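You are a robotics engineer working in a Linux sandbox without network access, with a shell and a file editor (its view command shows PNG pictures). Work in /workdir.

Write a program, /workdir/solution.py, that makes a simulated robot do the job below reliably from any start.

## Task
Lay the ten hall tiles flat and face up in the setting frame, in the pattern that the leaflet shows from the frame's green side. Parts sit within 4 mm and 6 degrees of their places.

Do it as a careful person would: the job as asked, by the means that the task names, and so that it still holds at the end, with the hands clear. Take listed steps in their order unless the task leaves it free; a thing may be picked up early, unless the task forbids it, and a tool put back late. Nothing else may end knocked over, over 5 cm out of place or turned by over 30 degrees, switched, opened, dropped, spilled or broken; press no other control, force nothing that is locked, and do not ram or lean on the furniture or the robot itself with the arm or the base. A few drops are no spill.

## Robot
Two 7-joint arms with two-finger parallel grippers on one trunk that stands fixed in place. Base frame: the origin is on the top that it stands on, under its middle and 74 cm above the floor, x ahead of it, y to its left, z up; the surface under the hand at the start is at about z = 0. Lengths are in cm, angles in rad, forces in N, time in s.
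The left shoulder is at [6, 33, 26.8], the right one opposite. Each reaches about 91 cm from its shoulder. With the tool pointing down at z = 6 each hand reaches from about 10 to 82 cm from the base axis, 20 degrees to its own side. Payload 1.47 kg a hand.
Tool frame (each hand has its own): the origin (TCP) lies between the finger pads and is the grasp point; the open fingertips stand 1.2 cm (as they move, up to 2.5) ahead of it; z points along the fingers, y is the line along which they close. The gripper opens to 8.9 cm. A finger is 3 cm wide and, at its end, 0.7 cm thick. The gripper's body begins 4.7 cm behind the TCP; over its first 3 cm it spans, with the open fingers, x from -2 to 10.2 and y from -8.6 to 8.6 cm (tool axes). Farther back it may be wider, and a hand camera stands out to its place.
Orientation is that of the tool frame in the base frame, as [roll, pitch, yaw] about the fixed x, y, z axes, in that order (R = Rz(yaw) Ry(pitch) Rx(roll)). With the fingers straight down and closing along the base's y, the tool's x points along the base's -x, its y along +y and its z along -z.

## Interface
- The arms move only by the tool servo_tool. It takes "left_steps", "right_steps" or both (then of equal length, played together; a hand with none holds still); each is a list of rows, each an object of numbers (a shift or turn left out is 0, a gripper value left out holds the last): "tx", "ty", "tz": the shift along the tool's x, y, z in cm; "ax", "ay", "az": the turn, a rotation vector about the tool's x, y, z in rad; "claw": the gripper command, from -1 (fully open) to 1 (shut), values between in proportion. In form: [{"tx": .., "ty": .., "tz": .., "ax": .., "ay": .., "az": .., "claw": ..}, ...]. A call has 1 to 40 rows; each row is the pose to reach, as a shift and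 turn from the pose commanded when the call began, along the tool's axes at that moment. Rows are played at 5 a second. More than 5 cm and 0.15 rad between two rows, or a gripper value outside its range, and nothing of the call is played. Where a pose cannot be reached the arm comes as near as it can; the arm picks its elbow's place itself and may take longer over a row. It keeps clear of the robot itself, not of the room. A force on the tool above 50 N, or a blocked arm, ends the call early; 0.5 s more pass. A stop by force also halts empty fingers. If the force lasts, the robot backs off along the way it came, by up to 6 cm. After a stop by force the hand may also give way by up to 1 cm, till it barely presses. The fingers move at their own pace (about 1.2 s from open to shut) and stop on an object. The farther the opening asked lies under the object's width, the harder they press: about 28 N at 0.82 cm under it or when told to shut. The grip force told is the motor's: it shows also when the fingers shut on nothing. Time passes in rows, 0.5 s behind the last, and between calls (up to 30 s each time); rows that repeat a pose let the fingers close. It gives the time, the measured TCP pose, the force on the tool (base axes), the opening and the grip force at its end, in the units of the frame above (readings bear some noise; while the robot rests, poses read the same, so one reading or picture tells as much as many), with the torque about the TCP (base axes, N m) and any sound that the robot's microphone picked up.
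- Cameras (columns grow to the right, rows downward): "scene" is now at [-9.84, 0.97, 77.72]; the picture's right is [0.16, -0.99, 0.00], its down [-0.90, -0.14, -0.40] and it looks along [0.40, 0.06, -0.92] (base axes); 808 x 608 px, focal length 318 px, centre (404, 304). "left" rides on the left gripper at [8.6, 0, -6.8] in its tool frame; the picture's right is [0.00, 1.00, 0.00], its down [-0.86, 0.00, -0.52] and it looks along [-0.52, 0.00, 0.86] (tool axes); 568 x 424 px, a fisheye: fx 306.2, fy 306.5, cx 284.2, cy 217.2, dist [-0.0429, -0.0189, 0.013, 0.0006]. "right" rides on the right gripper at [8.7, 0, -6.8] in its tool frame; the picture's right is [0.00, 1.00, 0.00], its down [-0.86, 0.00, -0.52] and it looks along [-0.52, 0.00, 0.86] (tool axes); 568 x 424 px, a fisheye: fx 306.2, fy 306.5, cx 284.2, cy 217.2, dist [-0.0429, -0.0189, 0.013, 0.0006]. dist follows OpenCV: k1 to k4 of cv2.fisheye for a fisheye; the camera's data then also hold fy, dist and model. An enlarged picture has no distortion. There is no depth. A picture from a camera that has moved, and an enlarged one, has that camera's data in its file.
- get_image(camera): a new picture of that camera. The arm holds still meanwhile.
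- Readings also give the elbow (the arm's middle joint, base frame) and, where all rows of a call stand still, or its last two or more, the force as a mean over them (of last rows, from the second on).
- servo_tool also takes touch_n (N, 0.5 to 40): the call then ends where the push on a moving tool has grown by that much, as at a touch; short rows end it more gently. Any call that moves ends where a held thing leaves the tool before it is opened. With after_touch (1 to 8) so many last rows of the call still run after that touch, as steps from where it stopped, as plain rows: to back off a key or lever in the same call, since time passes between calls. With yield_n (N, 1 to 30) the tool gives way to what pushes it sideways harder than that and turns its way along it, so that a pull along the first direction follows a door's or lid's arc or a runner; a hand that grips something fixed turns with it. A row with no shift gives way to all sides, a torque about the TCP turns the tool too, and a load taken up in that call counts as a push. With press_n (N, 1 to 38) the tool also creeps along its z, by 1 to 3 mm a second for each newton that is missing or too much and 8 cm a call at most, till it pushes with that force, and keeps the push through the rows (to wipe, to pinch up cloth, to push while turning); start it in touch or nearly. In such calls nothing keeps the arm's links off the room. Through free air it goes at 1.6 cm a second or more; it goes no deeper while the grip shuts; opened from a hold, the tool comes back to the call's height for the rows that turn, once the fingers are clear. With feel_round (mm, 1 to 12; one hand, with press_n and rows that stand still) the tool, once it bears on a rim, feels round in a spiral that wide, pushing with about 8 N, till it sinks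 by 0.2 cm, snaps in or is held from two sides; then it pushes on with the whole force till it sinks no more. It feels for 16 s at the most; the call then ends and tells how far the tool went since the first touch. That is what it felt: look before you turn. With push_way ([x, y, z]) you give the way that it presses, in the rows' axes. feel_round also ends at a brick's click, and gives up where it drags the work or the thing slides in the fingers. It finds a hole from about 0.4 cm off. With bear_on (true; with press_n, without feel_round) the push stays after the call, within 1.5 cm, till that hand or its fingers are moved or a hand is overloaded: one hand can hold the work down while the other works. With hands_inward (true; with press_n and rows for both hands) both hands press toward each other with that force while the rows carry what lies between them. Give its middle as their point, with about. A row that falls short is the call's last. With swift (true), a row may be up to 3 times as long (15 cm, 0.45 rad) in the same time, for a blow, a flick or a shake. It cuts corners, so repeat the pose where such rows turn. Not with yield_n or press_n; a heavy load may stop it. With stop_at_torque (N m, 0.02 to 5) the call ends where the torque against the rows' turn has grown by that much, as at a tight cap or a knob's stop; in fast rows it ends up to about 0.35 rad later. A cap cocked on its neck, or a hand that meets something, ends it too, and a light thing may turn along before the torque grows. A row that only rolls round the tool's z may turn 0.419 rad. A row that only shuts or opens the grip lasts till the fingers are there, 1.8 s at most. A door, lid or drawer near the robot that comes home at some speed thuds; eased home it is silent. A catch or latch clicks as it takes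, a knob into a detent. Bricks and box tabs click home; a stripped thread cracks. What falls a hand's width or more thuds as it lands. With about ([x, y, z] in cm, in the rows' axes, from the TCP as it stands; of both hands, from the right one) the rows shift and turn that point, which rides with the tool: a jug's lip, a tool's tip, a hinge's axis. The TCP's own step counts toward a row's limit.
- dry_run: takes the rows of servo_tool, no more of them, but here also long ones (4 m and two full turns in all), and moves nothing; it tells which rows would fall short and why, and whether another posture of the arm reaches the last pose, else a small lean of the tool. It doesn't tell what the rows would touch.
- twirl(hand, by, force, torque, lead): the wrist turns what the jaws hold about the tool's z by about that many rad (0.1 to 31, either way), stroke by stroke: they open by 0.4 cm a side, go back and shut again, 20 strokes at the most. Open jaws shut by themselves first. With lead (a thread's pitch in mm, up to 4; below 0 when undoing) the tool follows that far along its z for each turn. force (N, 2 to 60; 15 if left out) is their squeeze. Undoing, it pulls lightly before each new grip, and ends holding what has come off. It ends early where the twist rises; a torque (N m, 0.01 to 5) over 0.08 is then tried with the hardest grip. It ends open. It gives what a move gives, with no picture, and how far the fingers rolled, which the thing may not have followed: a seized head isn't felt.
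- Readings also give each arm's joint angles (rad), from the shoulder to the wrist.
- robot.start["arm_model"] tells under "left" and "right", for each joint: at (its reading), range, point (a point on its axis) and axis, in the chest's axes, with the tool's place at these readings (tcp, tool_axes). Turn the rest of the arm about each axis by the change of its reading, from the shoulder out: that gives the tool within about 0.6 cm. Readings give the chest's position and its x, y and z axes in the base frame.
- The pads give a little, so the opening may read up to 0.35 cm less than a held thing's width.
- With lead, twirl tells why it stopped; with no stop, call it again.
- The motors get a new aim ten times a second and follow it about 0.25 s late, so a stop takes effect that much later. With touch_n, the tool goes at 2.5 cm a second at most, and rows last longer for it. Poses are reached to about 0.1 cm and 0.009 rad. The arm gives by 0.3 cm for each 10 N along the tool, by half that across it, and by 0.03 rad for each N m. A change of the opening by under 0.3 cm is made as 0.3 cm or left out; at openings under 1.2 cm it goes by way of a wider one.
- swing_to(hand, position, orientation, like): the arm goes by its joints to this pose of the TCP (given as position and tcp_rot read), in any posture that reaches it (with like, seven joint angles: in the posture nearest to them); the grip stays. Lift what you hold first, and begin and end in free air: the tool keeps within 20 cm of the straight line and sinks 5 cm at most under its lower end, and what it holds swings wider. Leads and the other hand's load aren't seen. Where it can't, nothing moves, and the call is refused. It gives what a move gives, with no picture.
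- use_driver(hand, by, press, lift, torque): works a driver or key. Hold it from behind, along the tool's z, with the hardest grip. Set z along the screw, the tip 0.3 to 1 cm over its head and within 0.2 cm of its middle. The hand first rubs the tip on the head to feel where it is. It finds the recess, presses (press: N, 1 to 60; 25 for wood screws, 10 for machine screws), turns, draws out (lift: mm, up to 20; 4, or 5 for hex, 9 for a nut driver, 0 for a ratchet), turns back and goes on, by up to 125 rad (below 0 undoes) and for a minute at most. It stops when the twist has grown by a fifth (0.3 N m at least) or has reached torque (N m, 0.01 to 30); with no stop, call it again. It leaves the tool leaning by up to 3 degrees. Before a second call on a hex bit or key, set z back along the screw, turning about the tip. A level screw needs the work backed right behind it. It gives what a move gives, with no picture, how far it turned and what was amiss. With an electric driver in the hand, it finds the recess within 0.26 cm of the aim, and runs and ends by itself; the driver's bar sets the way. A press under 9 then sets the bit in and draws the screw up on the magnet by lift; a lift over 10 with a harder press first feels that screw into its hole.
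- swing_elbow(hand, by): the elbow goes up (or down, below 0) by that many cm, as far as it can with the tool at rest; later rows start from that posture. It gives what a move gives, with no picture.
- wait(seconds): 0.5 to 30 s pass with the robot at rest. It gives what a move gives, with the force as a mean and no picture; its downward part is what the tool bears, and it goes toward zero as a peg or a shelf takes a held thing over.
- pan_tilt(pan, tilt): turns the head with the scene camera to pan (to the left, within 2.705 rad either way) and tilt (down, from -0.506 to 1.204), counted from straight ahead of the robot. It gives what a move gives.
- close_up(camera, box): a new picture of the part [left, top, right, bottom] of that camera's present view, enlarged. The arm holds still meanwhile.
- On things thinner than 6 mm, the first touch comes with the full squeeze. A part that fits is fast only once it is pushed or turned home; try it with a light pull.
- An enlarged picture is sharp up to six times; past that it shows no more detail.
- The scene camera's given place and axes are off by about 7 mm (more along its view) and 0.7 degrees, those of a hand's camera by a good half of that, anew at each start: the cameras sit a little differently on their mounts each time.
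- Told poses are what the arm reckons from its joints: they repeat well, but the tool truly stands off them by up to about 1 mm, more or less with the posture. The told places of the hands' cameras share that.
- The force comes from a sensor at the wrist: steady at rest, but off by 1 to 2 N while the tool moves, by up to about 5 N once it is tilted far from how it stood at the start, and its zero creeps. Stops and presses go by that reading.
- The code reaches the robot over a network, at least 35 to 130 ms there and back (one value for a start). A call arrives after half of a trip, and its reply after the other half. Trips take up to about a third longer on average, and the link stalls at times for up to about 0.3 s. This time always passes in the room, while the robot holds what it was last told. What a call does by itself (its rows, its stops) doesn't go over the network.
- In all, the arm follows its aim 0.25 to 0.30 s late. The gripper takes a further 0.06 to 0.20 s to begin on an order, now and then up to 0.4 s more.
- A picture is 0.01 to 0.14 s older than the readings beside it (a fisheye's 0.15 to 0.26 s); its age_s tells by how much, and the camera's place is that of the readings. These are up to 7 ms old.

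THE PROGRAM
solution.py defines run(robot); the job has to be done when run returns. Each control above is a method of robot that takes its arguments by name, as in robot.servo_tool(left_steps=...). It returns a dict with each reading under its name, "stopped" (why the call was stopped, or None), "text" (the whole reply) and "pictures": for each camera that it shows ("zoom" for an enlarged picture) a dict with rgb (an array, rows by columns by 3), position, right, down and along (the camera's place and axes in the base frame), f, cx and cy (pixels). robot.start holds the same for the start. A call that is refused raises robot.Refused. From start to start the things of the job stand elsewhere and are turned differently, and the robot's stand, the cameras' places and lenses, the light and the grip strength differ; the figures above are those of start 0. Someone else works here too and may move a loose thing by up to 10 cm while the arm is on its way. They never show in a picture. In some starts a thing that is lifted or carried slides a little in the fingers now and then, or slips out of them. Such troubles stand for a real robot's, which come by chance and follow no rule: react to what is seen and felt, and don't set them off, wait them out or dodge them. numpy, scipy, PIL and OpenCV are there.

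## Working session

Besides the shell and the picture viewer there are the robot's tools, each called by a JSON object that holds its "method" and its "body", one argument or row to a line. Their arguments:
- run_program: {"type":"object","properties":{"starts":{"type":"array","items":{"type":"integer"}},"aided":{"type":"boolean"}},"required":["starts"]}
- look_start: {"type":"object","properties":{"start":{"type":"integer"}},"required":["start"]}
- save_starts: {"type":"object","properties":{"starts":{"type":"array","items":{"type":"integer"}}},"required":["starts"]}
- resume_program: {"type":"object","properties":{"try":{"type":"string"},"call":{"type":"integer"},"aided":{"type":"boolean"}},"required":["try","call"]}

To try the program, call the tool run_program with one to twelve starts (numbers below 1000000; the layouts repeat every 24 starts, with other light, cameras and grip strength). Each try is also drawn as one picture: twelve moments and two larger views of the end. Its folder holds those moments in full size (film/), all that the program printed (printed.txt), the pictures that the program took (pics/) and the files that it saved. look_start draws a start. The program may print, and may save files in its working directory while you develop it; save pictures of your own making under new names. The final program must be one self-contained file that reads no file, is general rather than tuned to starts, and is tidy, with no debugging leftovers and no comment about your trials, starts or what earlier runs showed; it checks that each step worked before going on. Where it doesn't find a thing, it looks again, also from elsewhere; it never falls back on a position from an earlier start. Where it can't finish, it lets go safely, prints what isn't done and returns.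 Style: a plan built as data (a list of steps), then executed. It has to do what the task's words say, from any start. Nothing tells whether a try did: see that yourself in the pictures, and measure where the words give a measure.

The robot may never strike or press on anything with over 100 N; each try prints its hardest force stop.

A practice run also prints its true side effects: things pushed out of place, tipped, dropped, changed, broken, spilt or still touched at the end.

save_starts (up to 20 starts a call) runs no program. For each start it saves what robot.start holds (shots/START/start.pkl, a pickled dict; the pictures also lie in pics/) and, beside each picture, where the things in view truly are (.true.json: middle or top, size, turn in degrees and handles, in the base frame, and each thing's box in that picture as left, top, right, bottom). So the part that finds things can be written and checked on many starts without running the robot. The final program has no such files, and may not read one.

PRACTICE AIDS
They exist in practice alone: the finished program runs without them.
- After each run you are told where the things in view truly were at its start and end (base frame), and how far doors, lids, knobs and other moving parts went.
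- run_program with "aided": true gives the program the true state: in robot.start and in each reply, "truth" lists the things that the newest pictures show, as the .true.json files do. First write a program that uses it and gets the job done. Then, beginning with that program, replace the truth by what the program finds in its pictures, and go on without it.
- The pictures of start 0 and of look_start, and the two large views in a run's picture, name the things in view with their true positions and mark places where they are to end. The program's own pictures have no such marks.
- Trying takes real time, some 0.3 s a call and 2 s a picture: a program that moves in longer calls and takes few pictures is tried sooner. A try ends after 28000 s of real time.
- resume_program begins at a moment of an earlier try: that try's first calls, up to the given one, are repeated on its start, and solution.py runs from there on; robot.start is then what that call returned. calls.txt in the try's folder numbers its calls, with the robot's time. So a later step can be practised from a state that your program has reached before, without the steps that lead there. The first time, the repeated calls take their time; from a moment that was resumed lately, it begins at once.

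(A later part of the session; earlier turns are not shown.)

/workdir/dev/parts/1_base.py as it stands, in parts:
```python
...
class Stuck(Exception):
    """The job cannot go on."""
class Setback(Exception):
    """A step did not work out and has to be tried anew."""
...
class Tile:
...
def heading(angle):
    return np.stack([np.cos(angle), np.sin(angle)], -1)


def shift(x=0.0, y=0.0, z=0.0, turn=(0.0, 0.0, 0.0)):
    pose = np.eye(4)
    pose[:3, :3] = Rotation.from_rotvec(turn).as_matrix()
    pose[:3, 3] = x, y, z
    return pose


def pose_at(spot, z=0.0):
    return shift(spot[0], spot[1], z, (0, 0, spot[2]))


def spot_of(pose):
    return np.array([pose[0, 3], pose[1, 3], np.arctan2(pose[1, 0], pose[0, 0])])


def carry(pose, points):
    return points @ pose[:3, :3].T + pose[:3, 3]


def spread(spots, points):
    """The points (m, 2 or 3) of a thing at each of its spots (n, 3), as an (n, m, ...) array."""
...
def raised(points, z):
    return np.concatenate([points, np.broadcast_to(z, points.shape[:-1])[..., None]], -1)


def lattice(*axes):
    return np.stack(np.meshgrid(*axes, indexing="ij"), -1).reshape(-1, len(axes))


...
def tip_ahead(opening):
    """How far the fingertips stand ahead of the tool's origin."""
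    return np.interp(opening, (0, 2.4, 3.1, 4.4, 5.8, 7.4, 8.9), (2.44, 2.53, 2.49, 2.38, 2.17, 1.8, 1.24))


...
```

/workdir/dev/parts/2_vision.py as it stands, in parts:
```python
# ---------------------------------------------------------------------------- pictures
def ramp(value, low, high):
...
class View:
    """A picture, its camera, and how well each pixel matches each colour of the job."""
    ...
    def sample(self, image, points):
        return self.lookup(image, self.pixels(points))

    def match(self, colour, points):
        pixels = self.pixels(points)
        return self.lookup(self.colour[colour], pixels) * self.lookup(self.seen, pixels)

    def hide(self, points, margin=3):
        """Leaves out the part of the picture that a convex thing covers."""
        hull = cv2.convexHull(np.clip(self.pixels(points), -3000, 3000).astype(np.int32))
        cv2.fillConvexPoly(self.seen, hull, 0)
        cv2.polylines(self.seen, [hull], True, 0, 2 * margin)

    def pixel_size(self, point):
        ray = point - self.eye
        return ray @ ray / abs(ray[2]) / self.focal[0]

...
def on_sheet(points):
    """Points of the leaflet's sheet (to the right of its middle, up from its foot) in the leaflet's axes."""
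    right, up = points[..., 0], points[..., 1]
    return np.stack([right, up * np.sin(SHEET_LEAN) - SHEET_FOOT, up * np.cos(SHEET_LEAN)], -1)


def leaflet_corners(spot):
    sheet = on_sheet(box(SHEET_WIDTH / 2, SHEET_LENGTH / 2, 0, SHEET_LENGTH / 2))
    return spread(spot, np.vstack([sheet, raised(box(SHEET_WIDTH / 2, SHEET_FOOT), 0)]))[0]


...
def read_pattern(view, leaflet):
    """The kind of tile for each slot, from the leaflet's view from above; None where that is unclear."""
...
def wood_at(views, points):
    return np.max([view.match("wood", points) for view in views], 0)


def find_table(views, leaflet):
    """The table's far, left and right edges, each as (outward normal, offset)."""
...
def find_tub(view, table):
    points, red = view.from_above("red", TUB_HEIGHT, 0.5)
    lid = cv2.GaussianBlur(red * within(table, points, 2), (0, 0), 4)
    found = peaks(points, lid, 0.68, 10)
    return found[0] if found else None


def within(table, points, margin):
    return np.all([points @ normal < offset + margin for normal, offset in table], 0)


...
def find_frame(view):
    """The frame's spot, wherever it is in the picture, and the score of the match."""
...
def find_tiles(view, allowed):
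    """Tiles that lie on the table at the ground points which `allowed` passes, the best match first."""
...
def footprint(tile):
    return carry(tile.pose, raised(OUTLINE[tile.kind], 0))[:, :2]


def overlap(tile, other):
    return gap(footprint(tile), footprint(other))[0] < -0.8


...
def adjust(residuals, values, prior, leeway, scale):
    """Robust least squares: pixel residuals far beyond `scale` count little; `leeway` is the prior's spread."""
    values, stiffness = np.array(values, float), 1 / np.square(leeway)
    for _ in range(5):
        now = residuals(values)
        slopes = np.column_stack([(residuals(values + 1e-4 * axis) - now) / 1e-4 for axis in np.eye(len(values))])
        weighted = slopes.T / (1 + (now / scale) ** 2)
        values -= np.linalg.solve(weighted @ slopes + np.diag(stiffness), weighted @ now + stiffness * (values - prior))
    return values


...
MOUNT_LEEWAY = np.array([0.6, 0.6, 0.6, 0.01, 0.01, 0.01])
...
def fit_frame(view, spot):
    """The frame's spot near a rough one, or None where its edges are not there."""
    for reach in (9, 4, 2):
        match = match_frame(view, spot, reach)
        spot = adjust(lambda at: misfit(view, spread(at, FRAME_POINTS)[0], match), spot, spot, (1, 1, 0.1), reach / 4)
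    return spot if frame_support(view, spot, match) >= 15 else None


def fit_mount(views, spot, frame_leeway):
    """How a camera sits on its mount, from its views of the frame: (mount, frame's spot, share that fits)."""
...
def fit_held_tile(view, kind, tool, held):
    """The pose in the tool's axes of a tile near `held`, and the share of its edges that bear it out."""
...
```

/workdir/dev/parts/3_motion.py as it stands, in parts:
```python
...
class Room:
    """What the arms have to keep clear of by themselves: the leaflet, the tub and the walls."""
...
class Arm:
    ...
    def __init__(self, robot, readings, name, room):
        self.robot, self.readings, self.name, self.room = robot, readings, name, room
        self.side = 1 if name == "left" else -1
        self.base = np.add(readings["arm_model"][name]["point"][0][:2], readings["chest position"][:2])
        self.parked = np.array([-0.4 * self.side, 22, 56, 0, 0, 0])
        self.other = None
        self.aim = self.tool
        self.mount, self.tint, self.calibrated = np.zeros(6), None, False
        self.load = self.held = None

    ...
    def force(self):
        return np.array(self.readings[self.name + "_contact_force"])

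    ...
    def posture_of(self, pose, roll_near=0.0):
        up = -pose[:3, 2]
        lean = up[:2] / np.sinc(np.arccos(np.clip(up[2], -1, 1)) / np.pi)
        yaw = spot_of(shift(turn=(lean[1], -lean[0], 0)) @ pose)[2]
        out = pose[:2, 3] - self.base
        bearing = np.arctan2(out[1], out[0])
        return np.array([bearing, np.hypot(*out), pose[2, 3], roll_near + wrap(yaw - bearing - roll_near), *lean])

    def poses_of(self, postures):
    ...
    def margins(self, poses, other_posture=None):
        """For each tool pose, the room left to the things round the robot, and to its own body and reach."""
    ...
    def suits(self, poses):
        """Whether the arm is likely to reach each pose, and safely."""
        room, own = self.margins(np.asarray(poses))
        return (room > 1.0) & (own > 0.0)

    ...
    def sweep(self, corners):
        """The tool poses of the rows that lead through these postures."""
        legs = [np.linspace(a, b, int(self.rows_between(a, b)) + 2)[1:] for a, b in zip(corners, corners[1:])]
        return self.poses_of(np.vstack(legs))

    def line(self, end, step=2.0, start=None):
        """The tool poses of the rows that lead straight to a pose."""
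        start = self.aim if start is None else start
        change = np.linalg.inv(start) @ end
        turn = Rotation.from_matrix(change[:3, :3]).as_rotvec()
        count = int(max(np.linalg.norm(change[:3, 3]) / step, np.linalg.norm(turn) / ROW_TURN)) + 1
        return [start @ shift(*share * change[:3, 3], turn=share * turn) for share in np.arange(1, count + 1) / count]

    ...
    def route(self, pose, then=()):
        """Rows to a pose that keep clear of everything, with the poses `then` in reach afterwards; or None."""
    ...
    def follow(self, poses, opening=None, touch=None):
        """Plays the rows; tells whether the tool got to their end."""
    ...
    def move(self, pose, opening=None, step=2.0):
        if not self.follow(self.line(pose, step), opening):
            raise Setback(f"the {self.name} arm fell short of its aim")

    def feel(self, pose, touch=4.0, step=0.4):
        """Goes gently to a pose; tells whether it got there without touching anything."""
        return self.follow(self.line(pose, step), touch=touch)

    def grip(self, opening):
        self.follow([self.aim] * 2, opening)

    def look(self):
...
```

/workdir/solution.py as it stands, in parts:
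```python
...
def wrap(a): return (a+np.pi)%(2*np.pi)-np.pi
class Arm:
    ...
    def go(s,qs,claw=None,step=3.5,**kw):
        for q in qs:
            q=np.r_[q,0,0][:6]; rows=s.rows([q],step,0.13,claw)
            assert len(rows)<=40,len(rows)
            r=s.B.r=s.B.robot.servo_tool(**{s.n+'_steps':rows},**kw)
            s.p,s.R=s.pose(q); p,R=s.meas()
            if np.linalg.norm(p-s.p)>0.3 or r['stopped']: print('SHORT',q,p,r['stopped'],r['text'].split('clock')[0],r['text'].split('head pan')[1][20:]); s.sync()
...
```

```bash
cd /workdir/dev; python3 - <<'EOF'
p='parts/2_vision.py'; s=open(p).read()
s=s.replace("weighted = slopes.T / (1 + (now / scale) ** 2)","weighted = 4 * slopes.T / (1 + (now / scale) ** 2)")
open(p,'w').write(s)
EOF
cat > parts/4_job.py <<'EOF'
# ---------------------------------------------------------------------------- holding tiles
GRIP_DEPTH = 0.65  # how far the fingertips reach down a tile's sides
CARRY_Z = 6.6      # height of a carried tile's face
PITCHES = (0.0, 0.3, 0.55)
Hold = namedtuple("Hold", "arm turn pitch")
Step = namedtuple("Step", "action arguments", defaults=[()])


def grasp(kind, hold):
    """The tool's pose in the axes of the tile that it holds. Pitched, it dips one corner of the fingertips."""
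    corner = np.interp(hold.pitch, PITCHES, (1.5, 0.75, 0.25))
    return (shift(turn=(0, 0, hold.turn)) @ shift(-corner, 0, -GRIP_DEPTH - 0.3 * hold.pitch) @ DOWN
            @ shift(turn=(0, hold.pitch, 0)) @ shift(1.5, 0, -tip_ahead(WIDTH[kind])))


def turns_of(kind):
    return np.arange(0, 4, 2 if OUTLINE[kind] is MITRED else 1) * np.pi / 2


def same_hold(kind, one, other):
    return one.arm is other.arm and one.pitch == other.pitch and (one.turn == other.turn or OUTLINE[kind] is SQUARE)


def lifted(pose, by):
    return shift(z=by) @ pose


def fingertips(tool, opening, thick=0.7):
    """The corners of the two fingertips' ends."""
    return [carry(tool, raised(box(1.5, thick / 2, 0, side * (opening + thick) / 2), tip_ahead(opening)))
            for side in (1, -1)]


def shadow(points):
    """The outline of some points, seen from above."""
    return cv2.convexHull(points[:, :2].astype(np.float32))[:, 0].astype(float)


def pressing_poses():
    """Tool poses that put an edge of the shut fingertips on the origin, with their lean."""
    poses = [(0.0, pose_at((0, 0, yaw)) @ DOWN @ shift(z=-tip_ahead(0))) for yaw in np.arange(8) * np.pi / 4]
    for lean, way, (x, y) in itertools.product((0.3, 0.6, 0.8), np.arange(16) * np.pi / 8, ((1, 0), (0, 1), (0, -1))):
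        upright = pose_at((0, 0, way)) @ DOWN @ shift(turn=(-lean * y, lean * x, 0))
        poses.append((lean, upright @ shift(1.5 * x, 0.7 * y, -tip_ahead(0))))
    return poses


# ---------------------------------------------------------------------------- the job
class Job:
    def __init__(self, robot):
        self.robot, self.readings, self.room = robot, dict(robot.start), Room()
        self.arms = [Arm(robot, self.readings, name, self.room) for name in ("left", "right")]
        self.arms[0].other, self.arms[1].other = self.arms[::-1]
        self.scene_mount, self.scene_tint = np.zeros(6), None
        self.frame = self.pattern = None
        self.tiles = []    # tiles that still lie about
        self.laid = {}     # slot: the tile's spot in the frame's axes
        self.refused = []  # (arm, pose) that proved out of reach
        self.views = []

    def perform(self, steps):
        for step in steps:
            getattr(self, step.action)(*step.arguments)

    # ------------------------------------------------------------------------ moving
    def travel(self, arm, pose, then=(), opening=None):
        rows = arm.route(pose, then)
        if rows is None:
            self.refused += [(arm, pose) for pose in (pose, *then)]
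            raise Setback(f"the {arm.name} arm has no way there")
        if not arm.follow(rows, opening):
            raise Setback(f"the {arm.name} arm was stopped on its way")

    def park(self, arm):
        home = arm.poses_of(arm.parked)[0]
        if np.linalg.norm((arm.aim - home)[:3, 3]) > 1:
            self.travel(arm, home)

    def leave_start(self):
        """Both hands go up and back, out of the way of everything, and the head turns to the table."""
        for arm in self.arms:
            start = arm.posture
            raised_up = np.array([start[0], 32, 45, start[3], 0, 0])
            if not arm.follow(arm.sweep([start, raised_up, arm.parked])):
                self.park(arm)
        self.readings.update(self.robot.pan_tilt(pan=0.0, tilt=1.1))

    def park_both(self):
        for arm in self.arms:
            self.park(arm)

    def allowed(self, arm, pose):
        return not any(other is arm and np.linalg.norm((pose - bad)[:3, 3]) < 1.5
                       and np.abs((pose - bad)[:3, :3]).max() < 0.15 for other, bad in self.refused)

    # ------------------------------------------------------------------------ looking
    def scene(self, points=None):
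        """The head camera's view, or a close-up of these points."""
        view = View(self.robot.get_image(camera="scene")["pictures"]["scene"], self.scene_tint, self.scene_mount)
        self.scene_tint = view.tint
        if points is None:
            return view
        pixels = np.clip(view.pixels(points), 0, np.array(view.seen.shape[::-1]) - 1)
        part = [int(value) for value in (*pixels.min(0), *pixels.max(0))]
        return View(self.robot.close_up(camera="scene", box=part)["pictures"]["zoom"], view.tint, self.scene_mount)

    def survey(self):
        """From the parked arms and the head: finds the leaflet, the table, the tub, the frame and the tiles."""
        self.park_both()
        self.views = views = [self.scene(), *(arm.look() for arm in self.arms)]
        self.room.leaflet = next((spot for spot in map(find_leaflet, views) if spot is not None), None)
        if self.room.leaflet is None:
            raise Setback("the leaflet is not in sight")
        for view in views:
            view.hide(leaflet_corners(self.room.leaflet))
        self.room.table = find_table(views, self.room.leaflet)
        tubs = (find_tub(view, self.room.table) for view in views)
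        self.room.tub = next((spot for spot in tubs if spot is not None), None)
        frame, score = max(map(find_frame, views), key=lambda pair: pair[1])
        if score < 0.55:
            raise Setback("the frame is not in sight")
        self.frame = frame
        self.tiles = []
        for view in views:
            self.note(view, fresh=False)

    def read_leaflet(self):
        around = on_sheet(box(9, 6.5, *PANEL_MIDDLE))
        self.pattern = read_pattern(self.scene(spread(self.room.leaflet, around)[0]), self.room.leaflet)
        if self.pattern is None:
            raise Setback("the leaflet's pattern is unclear")

    def open_table(self, points, margin=0.0):
        """Whether ground points lie on the table and clear of all that stands on it, tiles apart."""
        free = within(self.room.table, points, -4 - margin)
        for spot, half in ((self.frame, BOARD), (self.room.leaflet, (SHEET_WIDTH / 2, SHEET_FOOT))):
            local = carry(np.linalg.inv(pose_at(spot)), raised(points, 0))[..., :2]
            free &= np.linalg.norm(np.maximum(np.abs(local) - half, 0), axis=-1) > margin
        rounds = [(arm.base, BASE_RADIUS) for arm in self.arms] + [((0, 0), POST_RADIUS), (self.room.tub, TUB_RADIUS + 4)]
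        for middle, radius in rounds:
            if middle is not None:
                free &= np.linalg.norm(points - middle, axis=-1) > radius + margin
        return free

    def note(self, view, fresh=True, near=None):
        """Brings the list of tiles up to date from a view, or from the part of it that is near a point."""
        def wanted(points):
            return self.open_table(points) & (near is None or np.linalg.norm(points - near, axis=-1) < 17)

        view.hide(leaflet_corners(self.room.leaflet))
        if fresh:
            self.tiles = [tile for tile in self.tiles if not self.gone(view, tile)]
        found = [tile for tile in find_tiles(view, wanted) if self.open_table(tile.pose[:2, 3])]
        for tile in found:
            twins = [old for old in self.tiles if old not in found and old.kind == tile.kind
                     and (overlap(old, tile) or np.linalg.norm((old.pose - tile.pose)[:2, 3]) < 3)]
            if all(tile.score - tile.blur + 0.1 * fresh > old.score - old.blur for old in twins):
                self.tiles = [old for old in self.tiles if old not in twins] + [tile]
        return found

    @staticmethod
    def gone(view, tile):
        face = carry(tile.pose, raised(rim(0.6 * OUTLINE[tile.kind], 0.5, 0.1)[0], 0))
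        return view.pixel_size(tile.pose[:3, 3]) < 0.3 and view.match("wood", face).mean() > 0.7

    def hunt(self, kind):
        """Looks for a missing tile: again from the parked arms, then from round each arm's base."""
        self.survey()
        for arm, bearing in itertools.product(self.arms, (0.4, -1.1, 1.2, -0.4)):
            if any(tile.kind == kind for tile in self.tiles):
                return
            pose = arm.poses_of([bearing * arm.side, 28, 28, 0, 0, 0])[0]
            self.park(arm.other)
            if arm.suits([pose])[0] and (rows := arm.route(pose)) is not None and arm.follow(rows):
                self.note(arm.look())
        if not any(tile.kind == kind for tile in self.tiles):
            raise Stuck(f"no {kind} tile is to be found")

    def calibrate(self, arm):
        """Finds how the hand's camera sits, from views of the frame with the hand turned all round."""
        self.park(arm.other)
        views = []
        for roll, x, z in ((0, -5, 15), (-2.3, 5, 10), (-0.8, -5, 10), (0.8, 5, 13), (2.3, -5, 10)):
            wanted = spread(self.frame, np.array([(x, 0.0)]))[0, 0]
            spots = wanted + lattice(*[np.arange(-12.0, 13, 3)] * 2)
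            spots = spots[np.argsort(np.linalg.norm(spots - wanted, axis=1))]
            out = spots - arm.base
            poses = arm.poses_of([(np.arctan2(y, x), np.hypot(x, y), z, roll, 0, 0) for x, y in out])
            room, own = arm.margins(poses)
            for pose in poses[(room > 4) & (own > 1.5)][:3]:
                if (rows := arm.route(pose)) is not None and arm.follow(rows, 3.0):
                    views.append(arm.look())
                    break
        if len(views) >= 3:
            mount, frame, share = fit_mount(views, self.frame, (2, 2, 0.1))
            if share > 0.55:
                arm.mount, arm.calibrated, self.frame = mount, True, frame
                return
        self.survey()
        raise Setback(f"the {arm.name} hand's views of the frame disagree")

    def align_cameras(self):
        """Calibrates the hand nearest to the frame, then the head camera by the frame as that hand saw it."""
        self.calibrate(min(self.arms, key=lambda arm: abs(np.linalg.norm(self.frame[:2] - arm.base) - 35)))
        self.park_both()
        mount, _, share = fit_mount([self.scene()], self.frame, (0.05, 0.05, 0.003))
        if share > 0.5 and np.all(np.abs(mount) < 4 * MOUNT_LEEWAY):
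            self.scene_mount = mount
        self.survey()

    # ------------------------------------------------------------------------ choosing
    def slot_pose(self, slot, offset=(0.0, 0.0), z=LAID_Z):
        return pose_at(self.frame) @ pose_at(SLOTS[slot] + (*offset, 0), z)

    def holds(self, kind, pose, pitch):
        """The holds on a tile at this pose that an arm can reach, each with its cost."""
        found = []
        for arm, turn in itertools.product(self.arms, turns_of(kind)):
            hold = Hold(arm, turn, pitch)
            tool = pose @ grasp(kind, hold)
            room, own = np.min(arm.margins(np.array([tool, lifted(tool, CARRY_Z - pose[2, 3])])), 1)
            if room > 1.0 and own > 0.0 and self.allowed(arm, tool):
                roll = abs(arm.posture_of(tool)[3])
                found.append((hold, 8 * max(0, 5 - room) + 8 * max(0, 3 - own) + 3 * roll + 60 * max(0, roll - 2.8)))
        return found

    def obstacles(self, tile):
        return ([footprint(other) for other in self.tiles if other is not tile]
                + [spread(self.frame, box(*BOARD))[0], spread(self.room.leaflet, box(SHEET_WIDTH / 2, SHEET_FOOT))[0]])

    def finger_play(self, tile, hold):
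        """How far each finger can stand off the tile as it comes down beside it; 0 where there is no room."""
        tool, obstacles = tile.pose @ grasp(tile.kind, hold), self.obstacles(tile)
        for play in (1.2, 0.8, 0.5, 0.3):
            fingers = [shadow(tip) for tip in fingertips(tool, WIDTH[tile.kind] + 2 * play)]
            if all(gap(finger, outline)[0] > 0.3 * play + 0.1 for finger in fingers for outline in obstacles):
                return play
        return 0.0

    def pickings(self, tiles, pitch):
        """The ways to pick up these tiles, as (cost, tile, hold)."""
        found = []
        for tile in tiles:
            for hold, cost in self.holds(tile.kind, tile.pose, pitch):
                if play := self.finger_play(tile, hold):
                    swap = 25 * (hold.arm.other.aim[2, 3] < 50) + 15 * (not hold.arm.calibrated)
                    way = 0.3 * np.linalg.norm(tile.pose[:2, 3] - self.frame[:2])
                    found.append((cost + swap + way + 30 * (1.2 - play) + 150 * max(0, 0.75 - tile.score), tile, hold))
        return sorted(found, key=lambda option: option[0])

    def steps_for(self, slot):
        """What brings a tile into the slot, or else nearer to where it can be taken for it."""
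        kind = self.pattern[slot]
        tiles = [tile for tile in self.tiles if tile.kind == kind]
        if not tiles:
            return [Step("hunt", (kind,))]
        seats = next(filter(None, (self.holds(kind, self.slot_pose(slot), pitch) for pitch in PITCHES)), None)
        if seats is None:
            raise Stuck("neither arm reaches the " + name_of(slot))
        direct = [(cost + seat_cost, tile, hold, seat) for cost, tile, hold in self.pickings(tiles, seats[0][0].pitch)
                  for seat, seat_cost in seats if same_hold(kind, hold, seat)]
        if direct:
            _, tile, hold, seat = min(direct, key=lambda option: option[0])
            if not hold.arm.calibrated:
                return [Step("calibrate", (hold.arm,))]
            return [Step("try_reach", (slot, seat)), Step("take", (tile, hold)), Step("set_in", (slot, seat)),
                    Step("check_laid", (slot, seat))]
        for pitch in PITCHES:
            for _, tile, hold in self.pickings(tiles, pitch):
                if (spot := self.relay_spot(tile, hold, [seat for seat, _ in seats])) is not None:
                    return [Step("take", (tile, hold)), Step("put_down", (hold.arm, spot))]
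            if pitch == 0 and (way := self.drag_way(tiles)) is not None:
                return [Step("drag", way)]
        if self.refused or any(tile.blur > 0.1 for tile in tiles):
            self.refused = []
            return [Step("survey")]
        raise Stuck(f"no {kind} tile is within reach")

    def free_spots(self, tile, near):
        """Bare places on the table with room for a tile and the fingers, the nearest first."""
        spots = lattice(np.arange(0.0, 75, 3), np.arange(-90.0, 91, 3))
        spots = spots[self.open_table(spots, 6.5)]
        for other in self.tiles:
            if other is not tile:
                spots = spots[gap(box(0.1, 0.1), footprint(other), spots) > 6.5]
        ring = spots[:, None] + 5 * heading(np.arange(8) * np.pi / 4)
        spots = spots[wood_at(self.views, raised(ring, 0)).mean(1) > 0.6]
        return spots[np.argsort(np.linalg.norm(spots - near, axis=1))]

    def relay_spot(self, tile, hold, seats):
        """Where a tile in this hold can be put down so that it can be taken in one of the holds `seats`."""
        near = (tile.pose[:2, 3] + self.frame[:2]) / 2
        poses = np.array([pose_at((*spot, yaw), THICK) for spot in self.free_spots(tile, near)[:120]
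                          for yaw in np.arange(8) * np.pi / 4])

        def easy(some_hold):
            tools = poses @ grasp(tile.kind, some_hold)
            room, own = some_hold.arm.margins(tools)
            return (room > 4) & (own > 3) & [self.allowed(some_hold.arm, tool) for tool in tools]

        good = easy(hold) & np.any([easy(seat) for seat in seats], 0) if len(poses) else []
        return spot_of(poses[np.argmax(good)]) if np.any(good) else None

    def drag_way(self, tiles):
        """How to slide one of these tiles, with a fingertip on its face, to where it can be picked up."""
        leans, presses = map(np.array, zip(*pressing_poses()))
        options = []
        for tile in tiles:
            outline, obstacles = footprint(tile), self.obstacles(tile)
            middle, goals = shift(*tile.pose[:3, 3]), 0
            for length, angle in itertools.product((4, 7, 10, 14, 19), np.arange(16) * np.pi / 8):
                by = length * heading(angle)
                path = np.outer(np.linspace(0, 1, 12), by)
                corners = self.open_table(outline + path[:, None], 0.6)
                if (any(gap(outline, other, path).min() < min(0.8, gap(outline, other)[0] - 0.01)
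                        or gap(outline, other, [by])[0] < 1.5 for other in obstacles)
                        or np.any(corners < corners[0]) or not self.open_table(tile.pose[:2, 3] + by, 3)):
                    continue
                after = [cost for _, cost in self.holds(tile.kind, shift(*by) @ tile.pose, 0.0)]
                if min(after, default=99) > 14:
                    continue
                for arm in self.arms:
                    ends = [start @ middle @ presses for start in (np.eye(4), shift(z=4.5), shift(*by))]
                    room, own = np.min([arm.margins(poses) for poses in ends], 0)
                    costs = length + 20 * leans + 6 * np.maximum(0, 3 - own) + 15 * (arm.other.aim[2, 3] < 50)
                    options += [(costs[i] + 100 * (1 - tile.score), (arm, tile, ends[0][i], by))
                                for i in np.flatnonzero((room > 2) & (own > 0))]
                if (goals := goals + 1) == 12:
                    break
        options.sort(key=lambda option: option[0])
        return next((way for _, way in options if self.allowed(way[0], way[2])), None)

    # ------------------------------------------------------------------------ handling tiles
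    def try_reach(self, slot, seat):
        self.park(seat.arm.other)
        tool = self.slot_pose(slot) @ grasp(self.pattern[slot], seat)
        if seat.arm.route(lifted(tool, CARRY_Z - LAID_Z), [tool]) is None:
            self.refused.append((seat.arm, tool))
            raise Setback(f"the {seat.arm.name} arm does not reach the {name_of(slot)} that way")

    def sight(self, arm, tile):
        """The tile as the hand above it sees it now."""
        found = self.note(arm.look(), near=tile.pose[:2, 3])
        for seen in found:
            if seen.kind == tile.kind and np.linalg.norm((seen.pose - tile.pose)[:2, 3]) < 2.5:
                self.tiles = [old for old in self.tiles if old is not tile and old is not seen
                              and not (old.kind == seen.kind and overlap(old, seen))] + [seen]
                return seen
        self.tiles = [old for old in self.tiles if old is not tile]
        raise Setback(f"the {tile.kind} tile is not where it was")

    def take(self, tile, hold):
        arm, kind, width = hold.arm, tile.kind, WIDTH[tile.kind]
        self.park(arm.other)
        tool = tile.pose @ grasp(kind, hold)
        self.travel(arm, lifted(tool, CARRY_Z - THICK), [tool], width + 2.4)
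        seen = self.sight(arm, tile)
        turned = wrap(spot_of(seen.pose)[2] - spot_of(tile.pose)[2])
        if OUTLINE[kind] is SQUARE:
            quarters = round(turned / (np.pi / 2)) * np.pi / 2
            seen.pose, turned = seen.pose @ shift(turn=(0, 0, -quarters)), turned - quarters
        tool, play = seen.pose @ grasp(kind, hold), self.finger_play(seen, hold)
        if abs(turned) > 0.3 or not play or not arm.suits([tool])[0]:
            raise Setback(f"the {kind} tile lies otherwise than it seemed")
        arm.move(lifted(tool, 2.0), width + 2 * play)
        if not arm.feel(tool):
            raise Setback(f"the fingers met something beside the {kind} tile")
        arm.grip(width - 1.0)
        if abs(arm.opening - width) > 0.3:
            raise Setback(f"the grip on the {kind} tile failed")
        self.tiles.remove(seen)
        arm.load, arm.held = seen, np.linalg.inv(grasp(kind, hold))
        arm.move(lifted(tool, CARRY_Z - THICK))
        self.check_load(arm)

    def check_load(self, arm):
        if arm.opening < WIDTH[arm.load.kind] - 0.4:
            raise Setback(f"the {arm.load.kind} tile slipped out of the fingers")

    def measure_load(self, arm, view):
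        self.check_load(arm)
        held, share = fit_held_tile(view, arm.load.kind, arm.tool, arm.held)
        if share > 0.4:
            arm.held = held

    def let_go(self, arm):
        arm.grip(WIDTH[arm.load.kind] + 0.7)
        arm.load = None

    def put_down(self, arm, spot):
        """Sets the held tile down on the table."""
        tool = pose_at(spot, THICK) @ np.linalg.inv(arm.held)
        self.travel(arm, lifted(tool, CARRY_Z - THICK), [tool])
        view = arm.look()
        self.measure_load(arm, view)
        tool = pose_at(spot, THICK) @ np.linalg.inv(arm.held)
        arm.move(lifted(tool, 2.0))
        arm.feel(tool)
        self.check_load(arm)
        self.tiles.append(Tile(arm.load.kind, arm.tool @ arm.held @ np.eye(4), arm.load.score, 0.1))
        self.tiles[-1].pose = pose_at(spot, THICK)
        self.let_go(arm)
        arm.move(lifted(arm.aim, CARRY_Z - THICK))

    def drag(self, arm, tile, press, by):
        self.park(arm.other)
        self.travel(arm, lifted(press, 4.5), [press, shift(*by) @ press], 4.0)
        view = arm.look()
        if view.sample(view.seen, tile.pose[:3, 3]) > 0.99:
            for seen in self.note(view, near=tile.pose[:2, 3]):
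                if seen.kind == tile.kind and np.linalg.norm((seen.pose - tile.pose)[:2, 3]) < 2.5:
                    press, tile = shift(*(seen.pose - tile.pose)[:2, 3]) @ press, seen
            if self.gone(view, tile):
                raise Setback(f"the {tile.kind} tile is not where it was")
        arm.move(lifted(press, 1.5), 0.0)
        arm.grip(0.0)
        self.tiles = [old for old in self.tiles if not (old.kind == tile.kind and overlap(old, tile))]
        if arm.feel(lifted(press, -0.5), step=0.2) or arm.tool[2, 3] > press[2, 3] + 0.6:
            self.refused.append((arm, press))
            self.tiles.append(tile)
            raise Setback(f"the fingertips did not find the {tile.kind} tile's face")
        start = arm.tool[:2, 3]
        arm.follow(arm.line(shift(*by, -0.1) @ arm.aim, 0.8))
        self.tiles.append(Tile(tile.kind, shift(*arm.tool[:2, 3] - start) @ tile.pose, tile.score, 0.3))
        arm.move(lifted(arm.aim, 5.0))

    def seating(self, slot):
        """Offsets from the slot's middle: where the tile enters with most play, and where it leaves most room."""
        bay, place = slot
        outline = spread(SLOTS[slot], OUTLINE[self.pattern[slot]])[0]
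        offsets = lattice(*[np.arange(-0.6, 0.61, 0.02)] * 2)
        to_rails = (BAY - np.abs(outline - (BAYS[bay], 0) + offsets[:, None])).min((1, 2))
        to_tiles = np.min([gap(outline, spread(spot, OUTLINE[self.pattern[other]])[0], offsets)
                           for other, spot in self.laid.items()] + [np.ones(len(offsets))], 0)
        distance, play = np.linalg.norm(offsets, axis=1), np.minimum(to_rails, to_tiles)
        entry = np.argmax(np.minimum(play, 0.35) - 0.05 * distance)
        later = [other for other in SLOTS if other[0] == bay and other != slot and other not in self.laid]
        if not later:
            return offsets[entry], offsets[entry]
        rail_gap = 0.15 if (bay, "middle") in self.laid else 0.03
        fits = (to_tiles >= min(0.03, play[entry])) & (to_rails >= min(rail_gap, play[entry] - 0.02)) & (distance < 0.22)
        away = -np.sum([SLOTS[other][:2] - (BAYS[bay], 0) for other in later], 0)
        fits[entry] = True
        return offsets[entry], offsets[fits][np.argmax(offsets[fits] @ away - 0.3 * distance[fits])]

    def seat_tool(self, arm, slot, turn, offset):
        """The lowest tool pose over the slot at which the fingertips still clear the rails and the laid tiles."""
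        tool = self.slot_pose(slot, offset, LAID_Z + 0.08) @ shift(turn=(0, 0, turn)) @ np.linalg.inv(arm.held)
        tips = fingertips(tool, WIDTH[arm.load.kind], 1.3)
        laid = [spread(self.frame, spread(spot, OUTLINE[self.pattern[other]])[0])[0] for other, spot in self.laid.items()]
        beside = any(gap(shadow(tip), outline)[0] < 0.1 for tip in tips for outline in laid)
        return lifted(tool, max(0.0, (LAID_Z if beside else RAIL_Z) + 0.13 - np.vstack(tips)[:, 2].min()))

    def follow_frame(self, view):
        """Measures the frame anew; tells how far it is from where it was."""
        frame = fit_frame(view, self.frame)
        if frame is None:
            view.hide(leaflet_corners(self.room.leaflet))
            rough, score = find_frame(view)
            frame = fit_frame(view, rough) if score > 0.35 else None
        if frame is None:
            self.frame_lost = True
            raise Setback("the frame is not where it was")
        moved = np.linalg.norm(frame[:2] - self.frame[:2]) + 10 * abs(wrap(frame[2] - self.frame[2]))
        self.frame = frame
        return moved

    def set_in(self, slot, seat):
        """Carries the held tile over its slot, lowers it in, eases it against its neighbours and lets go."""
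        arm = seat.arm
        turn = round(wrap(spot_of(np.linalg.inv(grasp(arm.load.kind, seat) @ arm.held))[2]) / (np.pi / 2)) * np.pi / 2
        entry, rest = self.seating(slot)
        for aside in ((0, 0), (0, 0), (0.1, 0.1), (-0.1, -0.1), (0.1, -0.1), (-0.1, 0.1)):
            tool = self.seat_tool(arm, slot, turn, entry)
            hover = lifted(tool, CARRY_Z - (tool @ arm.held)[2, 3])
            if np.abs(hover - arm.aim)[:2].max() > 0.3:
                self.travel(arm, hover, [tool])
            view = arm.look()
            self.measure_load(arm, view)
            if self.follow_frame(view) > 1.5:
                continue
            tool = self.seat_tool(arm, slot, turn, entry + aside)
            arm.move(lifted(tool, LAID_Z + THICK + 0.45 - (tool @ arm.held)[2, 3]))
            if arm.feel(tool, step=0.25) or arm.tool[2, 3] < tool[2, 3] + 0.2:
                break
            self.check_load(arm)
            arm.move(lifted(arm.aim, hover[2, 3] - arm.aim[2, 3]))
        else:
            raise Setback(f"the tile does not go into the {name_of(slot)}")
        self.check_load(arm)
        goal = self.seat_tool(arm, slot, turn, rest)
        arm.feel(goal, 3.0, 0.1)
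        for _ in range(4):
            error = (goal - arm.tool)[:3, 3]
            if np.abs(error).max() < 0.05 or np.linalg.norm(arm.force) > 3:
                break
            arm.follow([shift(*np.clip(0.7 * error, -0.08, 0.08)) @ arm.aim])
        self.check_load(arm)
        self.laid[slot] = spot_of(np.linalg.inv(pose_at(self.frame)) @ arm.tool @ arm.held @ shift(turn=(0, 0, -turn)))
        self.let_go(arm)
        arm.move(lifted(arm.aim, hover[2, 3] - arm.aim[2, 3]))

    def check_laid(self, slot, seat):
        """Pats the tile with the shut fingertips: it lies flat if they meet it at the right height."""
        arm = seat.arm
        arm.look()
        hover = arm.aim
        arm.grip(0.0)
        lowest = np.vstack(fingertips(hover, 0.0))[:, 2].min()
        arm.move(lifted(hover, LAID_Z + 1.2 - lowest))
        touched = not arm.feel(lifted(hover, LAID_Z - 0.4 - lowest), step=0.15)
        height = np.vstack(fingertips(arm.tool, 0.0))[:, 2].min() + 0.03 * arm.force[2]
        arm.move(hover)
        print(slot, "pat", touched, round(height - LAID_Z, 2))

    def recover(self):
        """After a setback: gets the fingers clear of the work, and nothing is left in them."""
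        for arm in self.arms:
            if arm.load is not None and arm.opening < WIDTH[arm.load.kind] - 0.4:
                self.tiles.append(Tile(arm.load.kind, arm.aim @ arm.held))
                arm.load = None
                arm.look()
                raise Stuck("dropped")
            if arm.load is None and arm.aim[2, 3] < 7:
                arm.grip(min(arm.opening + 0.8, FULL_OPENING))
            if arm.aim[2, 3] < 8:
                arm.follow(arm.line(lifted(arm.aim, 8.5 - arm.aim[2, 3])))
            if arm.load is not None:
                self.put_down(arm, spot_of(arm.load.pose))

    def lay(self, slot):
        if slot not in self.laid:
            self.perform(self.steps_for(slot))
        return slot in self.laid


def name_of(slot):
    return f"{slot[1]} slot of the {slot[0]} bay"


PLAN = [Step("leave_start"), Step("survey"), Step("read_leaflet"), Step("align_cameras"),
        *(Step("lay", (slot,)) for slot in SLOTS), Step("park_both")]


def run(robot):
    job = Job(robot)
    try:
        for step in PLAN:
            for _ in range(25):
                try:
                    if getattr(job, step.action)(*step.arguments) is not False:
                        break
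                except Setback as setback:
                    print("Trying again:", setback)
                    job.recover()
            else:
                raise Stuck(f"the step {step.action} keeps failing")
    except Stuck as reason:
        print("Stopped:", reason)
EOF
cat > harness.py <<'EOF'


# ============================================================ DEV HARNESS (not part of the final file)
import pickle, traceback, time
_run = run
LOG = []
class _Spy:
    def __init__(s, robot): s._r = robot; s.start = robot.start; s.Refused = robot.Refused; s.last = dict(robot.start); s.n = 0; s.dry = 0; s.truth = robot.start.get('truth')
    def __getattr__(s, name):
        f = getattr(s._r, name)
        def call(**k):
            r = f(**k); s.n += 1
            if name == 'dry_run':
                s.dry += 1
                if not r['text'].startswith('every row'): LOG.append(dict(t='dry', n=s.n, text=r['text'][:400], ctx=tuple(CTX)))
            elif r.get('pictures'):
                for c, p in r['pictures'].items():
                    q = dict(p); q['rgb'] = cv2.imencode('.png', p['rgb'])[1]
                    j = JOB[0]; a = {x.name: x for x in j.arms}.get(c)
                    LOG.append(dict(t='pic', n=s.n, cam=c, pic=q, ctx=tuple(CTX), truth=r.get('truth'), frame=j.frame, laid=dict(j.laid), leaflet=j.room.leaflet,
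                                    tool=a and a.tool, opening=a and a.opening, mount=a.mount if a else j.scene_mount, tint=a.tint if a else j.scene_tint,
                                    held=a and a.held, load=a and a.load and a.load.kind))
            else:
                s.last.update(r)
                LOG.append(dict(t='move', n=s.n, ctx=tuple(CTX), touch=k.get('touch_n'), rows=len(k.get('left_steps') or k.get('right_steps') or []), arm='left' if 'left_steps' in k else 'right',
                                r={a: b for a, b in r.items() if a not in ('pictures', 'text', 'arm_model', 'truth')}, text=r['text'].split('clock')[0][:300]))
            return r
        return call
CTX = []; JOB = []
def _short(x):
    if isinstance(x, Arm): return x.name[0]
    if isinstance(x, Hold): return '%s/%d/%.1f' % (x.arm.name[0], round(np.degrees(x.turn)), x.pitch)
    if isinstance(x, Tile): return '%s(%.0f,%.0f)' % (x.kind, *x.pose[:2, 3])
    if isinstance(x, np.ndarray): return str(x.round(1).tolist()) if x.size < 4 else 'T'
    if isinstance(x, tuple): return '-'.join(map(str, x))
    return type(x).__name__ if not isinstance(x, (str, int, float)) else str(x)
def _trace(cls, name):
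    f = getattr(cls, name)
    def g(self, *a, **k):
        if cls is Job and not JOB: JOB.append(self)
        CTX.append(name + ' ' + ' '.join(map(_short, a)))
        LOG.append(dict(t='step', n=self.robot.n, ctx=tuple(CTX)))
        try: return f(self, *a, **k)
        except (Setback, Stuck) as e:
            if not hasattr(e, 'seen'): e.seen = 1; LOG.append(dict(t='err', n=self.robot.n, ctx=tuple(CTX), text=str(e)))
            raise
        finally: CTX.pop()
    setattr(cls, name, g)
for _n in vars(Job).copy():
    if _n in 'leave_start survey read_leaflet hunt calibrate try_reach take put_down drag set_in check_laid recover park inspect find_fallen mend nudge lift_out flip topple'.split(): _trace(Job, _n)
_print = print
def print(*a): LOG.append(dict(t='say', n=JOB[0].robot.n, ctx=tuple(CTX), text=' '.join(map(str, a))))
def run(robot):
    spy = _Spy(robot); t0 = time.process_time()
    try: _run(spy)
    except Exception: _print(traceback.format_exc()[-900:])
    j = JOB[0]
    LOG.append(dict(t='end', n=spy.n, ctx=(), frame=j.frame, laid=j.laid, pattern=j.pattern))
    pickle.dump(LOG, open('log.pkl', 'wb'))
    _print('laid', len(j.laid), 'dry', spy.dry, 'cpu %.0f' % (time.process_time() - t0), 'setbacks', sum(l['t'] == 'err' for l in LOG), [l['text'] for l in LOG if l['t'] == 'say' and l['text'].startswith(('Stopped', 'Not'))])
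EOF
cat > build.sh <<'EOF'
#!/bin/sh
cd /workdir/dev; cat parts/[0-9]_*.py > ../solution.py
[ "$1" = final ] || cat harness.py >> ../solution.py
python3 -m py_compile ../solution.py && wc -l ../solution.py; rm -rf ../__pycache__
EOF
chmod +x build.sh; ./build.sh
cat > show.py <<'EOF'
import pickle,sys,glob,numpy as np
def load(tag):
    a,b=tag.split('/'); return pickle.load(open(f'/workdir/runs/{int(a):03d}_start{b}/log.pkl','rb'))
if __name__=='__main__':
    L=load(sys.argv[1]); lo,hi=(map(int,sys.argv[2].split('-')) if len(sys.argv)>2 else (0,1e9)); moves=len(sys.argv)>3
    for l in L:
        if not lo<=l['n']<=hi: continue
        if l['t']=='step' and (moves or not l['ctx'][-1].startswith(('park','try_reach','check_laid','recover'))): print(l['n'],l['ctx'][-1])
        if l['t'] in('err','dry') or l['t']=='say' and not l['text'].startswith('Trying'): print(l['n'],'  ',l['t'],l['text'][:170].replace('\n',' '))
        if l['t']=='move' and (moves or l['r']['stopped'] and not l['ctx'][-1].startswith('check_laid')):
            r=l['r'];a=l['arm']; print(l['n'],'   mv',a[0],l['rows'],r[a+'_position'],'F',r[a+'_contact_force'],'w',r[a+'_width'],(r['stopped'] or '')[:110])
        if l['t']=='pic' and moves: print(l['n'],'   pic',l['cam'])
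EOF
```

```text
1435 ../solution.py
```

{"method": "run_program", "body": {
  "starts": [4],
  "aided": true
}}

```text
start 4: the program ran to its end; ended at 821 s after 644 calls; force stops 0; side effects: none; picture: runs/011_start4/film.png
truly, at the start (base frame, cm): tile setting frame middle [33.1, 5.3, 1.3], turned -88.0 degrees; red flower tile middle [20.1, -19.0, 0.8], turned -99.0 degrees; black mitred tile middle [13.8, 6.4, 0.8], turned 63.0 degrees; black mitred tile middle [41.3, -16.5, 0.8], turned 153.0 degrees; cream mitred tile middle [44.3, -33.5, 0.8], turned 0.0 degrees; cream mitred tile middle [45.2, 32.3, 0.8], turned -106.0 degrees; blue flower tile middle [14.9, 20.8, 0.8], turned 58.0 degrees; cream mitred tile middle [19.8, 38.1, 0.8], turned 83.0 degrees; cream mitred tile middle [26.6, -35.3, 0.8], turned 56.0 degrees; black mitred tile middle [13.6, -9.9, 0.8], turned 152.0 degrees; black mitred tile middle [41.3, -45.0, 0.8], turned 36.0 degrees; hall tile leaflet middle [59.9, -8.9, 13.3], turned -86.0 degrees
truly, at the end (base frame, cm): tile setting frame middle [33.1, 5.3, 1.3], turned -88.0 degrees; red flower tile middle [33.1, 10.8, 2.7], turned 2.0 degrees; black mitred tile middle [32.9, 14.6, 2.7], turned -178.0 degrees; black mitred tile middle [36.8, 10.9, 2.7], turned 92.0 degrees; cream mitred tile middle [44.3, -33.5, 0.8], turned 0.0 degrees; cream mitred tile middle [33.1, 6.9, 2.7], turned 2.0 degrees; blue flower tile middle [14.9, 20.8, 0.8], turned 58.0 degrees; cream mitred tile middle [19.8, 38.1, 0.8], turned 83.0 degrees; cream mitred tile middle [32.5, -27.2, 0.8], turned 49.0 degrees; black mitred tile middle [13.6, -9.9, 0.8], turned 152.0 degrees; black mitred tile middle [41.3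, -45.0, 0.8], turned 36.0 degrees; hall tile leaflet middle [59.9, -8.9, 13.3], turned -86.0 degrees
laid 4 dry 138 cpu 35 setbacks 31 ['Stopped: the step lay keeps failing']
```

```bash
cd /workdir/dev; python3 show.py 11/4 0-330 | cut -c1-190 | head -70; wc -l parts/*
```

```text
0 leave_start 
3 survey 
6 read_leaflet 
8 calibrate l
26 survey 
30 take black(14,6) l/0/0.0
33    err the black tile is not where it was
34 take black(15,10) l/180/0.0
37    err the black tile is not where it was
38 take black(17,14) l/180/0.0
45 set_in left-left l/180/0.0
58    say ('left', 'left') pat True 0.05
59 take black(42,-17) l/180/0.0
66 set_in left-far l/180/0.0
69    err the frame is not where it was
69 put_down l [41.2, -16.6, 2.7]
77 take black(41,-17) l/180/0.0
84 set_in left-far l/180/0.0
87    err the frame is not where it was
87 put_down l [41.5, -16.7, 2.7]
95 take black(41,-17) l/180/0.0
102 set_in left-far l/180/0.0
105    err the frame is not where it was
105 put_down l [41.8, -16.7, 2.7]
113 take black(42,-17) l/180/0.0
120 set_in left-far l/180/0.0
123    err the frame is not where it was
123 put_down l [42.2, -16.7, 2.7]
131 take black(42,-17) l/180/0.0
138 set_in left-far l/180/0.0
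151    say ('left', 'far') pat True 0.06
152 take red(21,-19) l/270/0.0
159 set_in left-middle l/90/0.0
173    say ('left', 'middle') pat True 0.05
174 take cream(45,32) l/0/0.0
181 set_in left-right l/0/0.0
194    say ('left', 'right') pat True 0.03
195 take cream(27,-36) l/0/0.0
202 set_in left-near l/0/0.0
205    err the frame is not where it was
205 put_down l [26.6, -35.5, 1.0]
213 take cream(27,-35) l/0/0.0
220 set_in left-near l/0/0.0
223    err the frame is not where it was
223 put_down l [27.1, -35.0, 1.0]
231 take cream(27,-35) l/0/0.0
238 set_in left-near l/0/0.0
241    err the frame is not where it was
241 put_down l [27.6, -34.4, 1.0]
249 take cream(28,-34) l/0/0.0
256 set_in left-near l/0/0.0
259    err the frame is not where it was
259 put_down l [28.1, -33.7, 1.0]
267 take cream(28,-34) l/0/0.0
274 set_in left-near l/0/0.0
277    err the frame is not where it was
277 put_down l [28.5, -33.1, 1.0]
282    mv l 5 [29.08, -32.39, 3.73] F [-0.1, 0.1, -0.1] w 2.47 stopped in row 5 (left hand): the force on the tool changed by as much as was asked; the commanded pose now li
285 take cream(29,-33) l/0/0.0
292 set_in left-near l/0/0.0
295    err the frame is not where it was
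295 put_down l [29.0, -32.4, 1.0]
303 take cream(29,-32) l/0/0.0
310 set_in left-near l/0/0.0
313    err the frame is not where it was
313 put_down l [29.4, -31.8, 0.9]
321 take cream(29,-32) l/0/0.0
328 set_in left-near l/0/0.0
  141 parts/1_base.py
  437 parts/2_vision.py
  238 parts/3_motion.py
  559 parts/4_job.py
 1375 total
```

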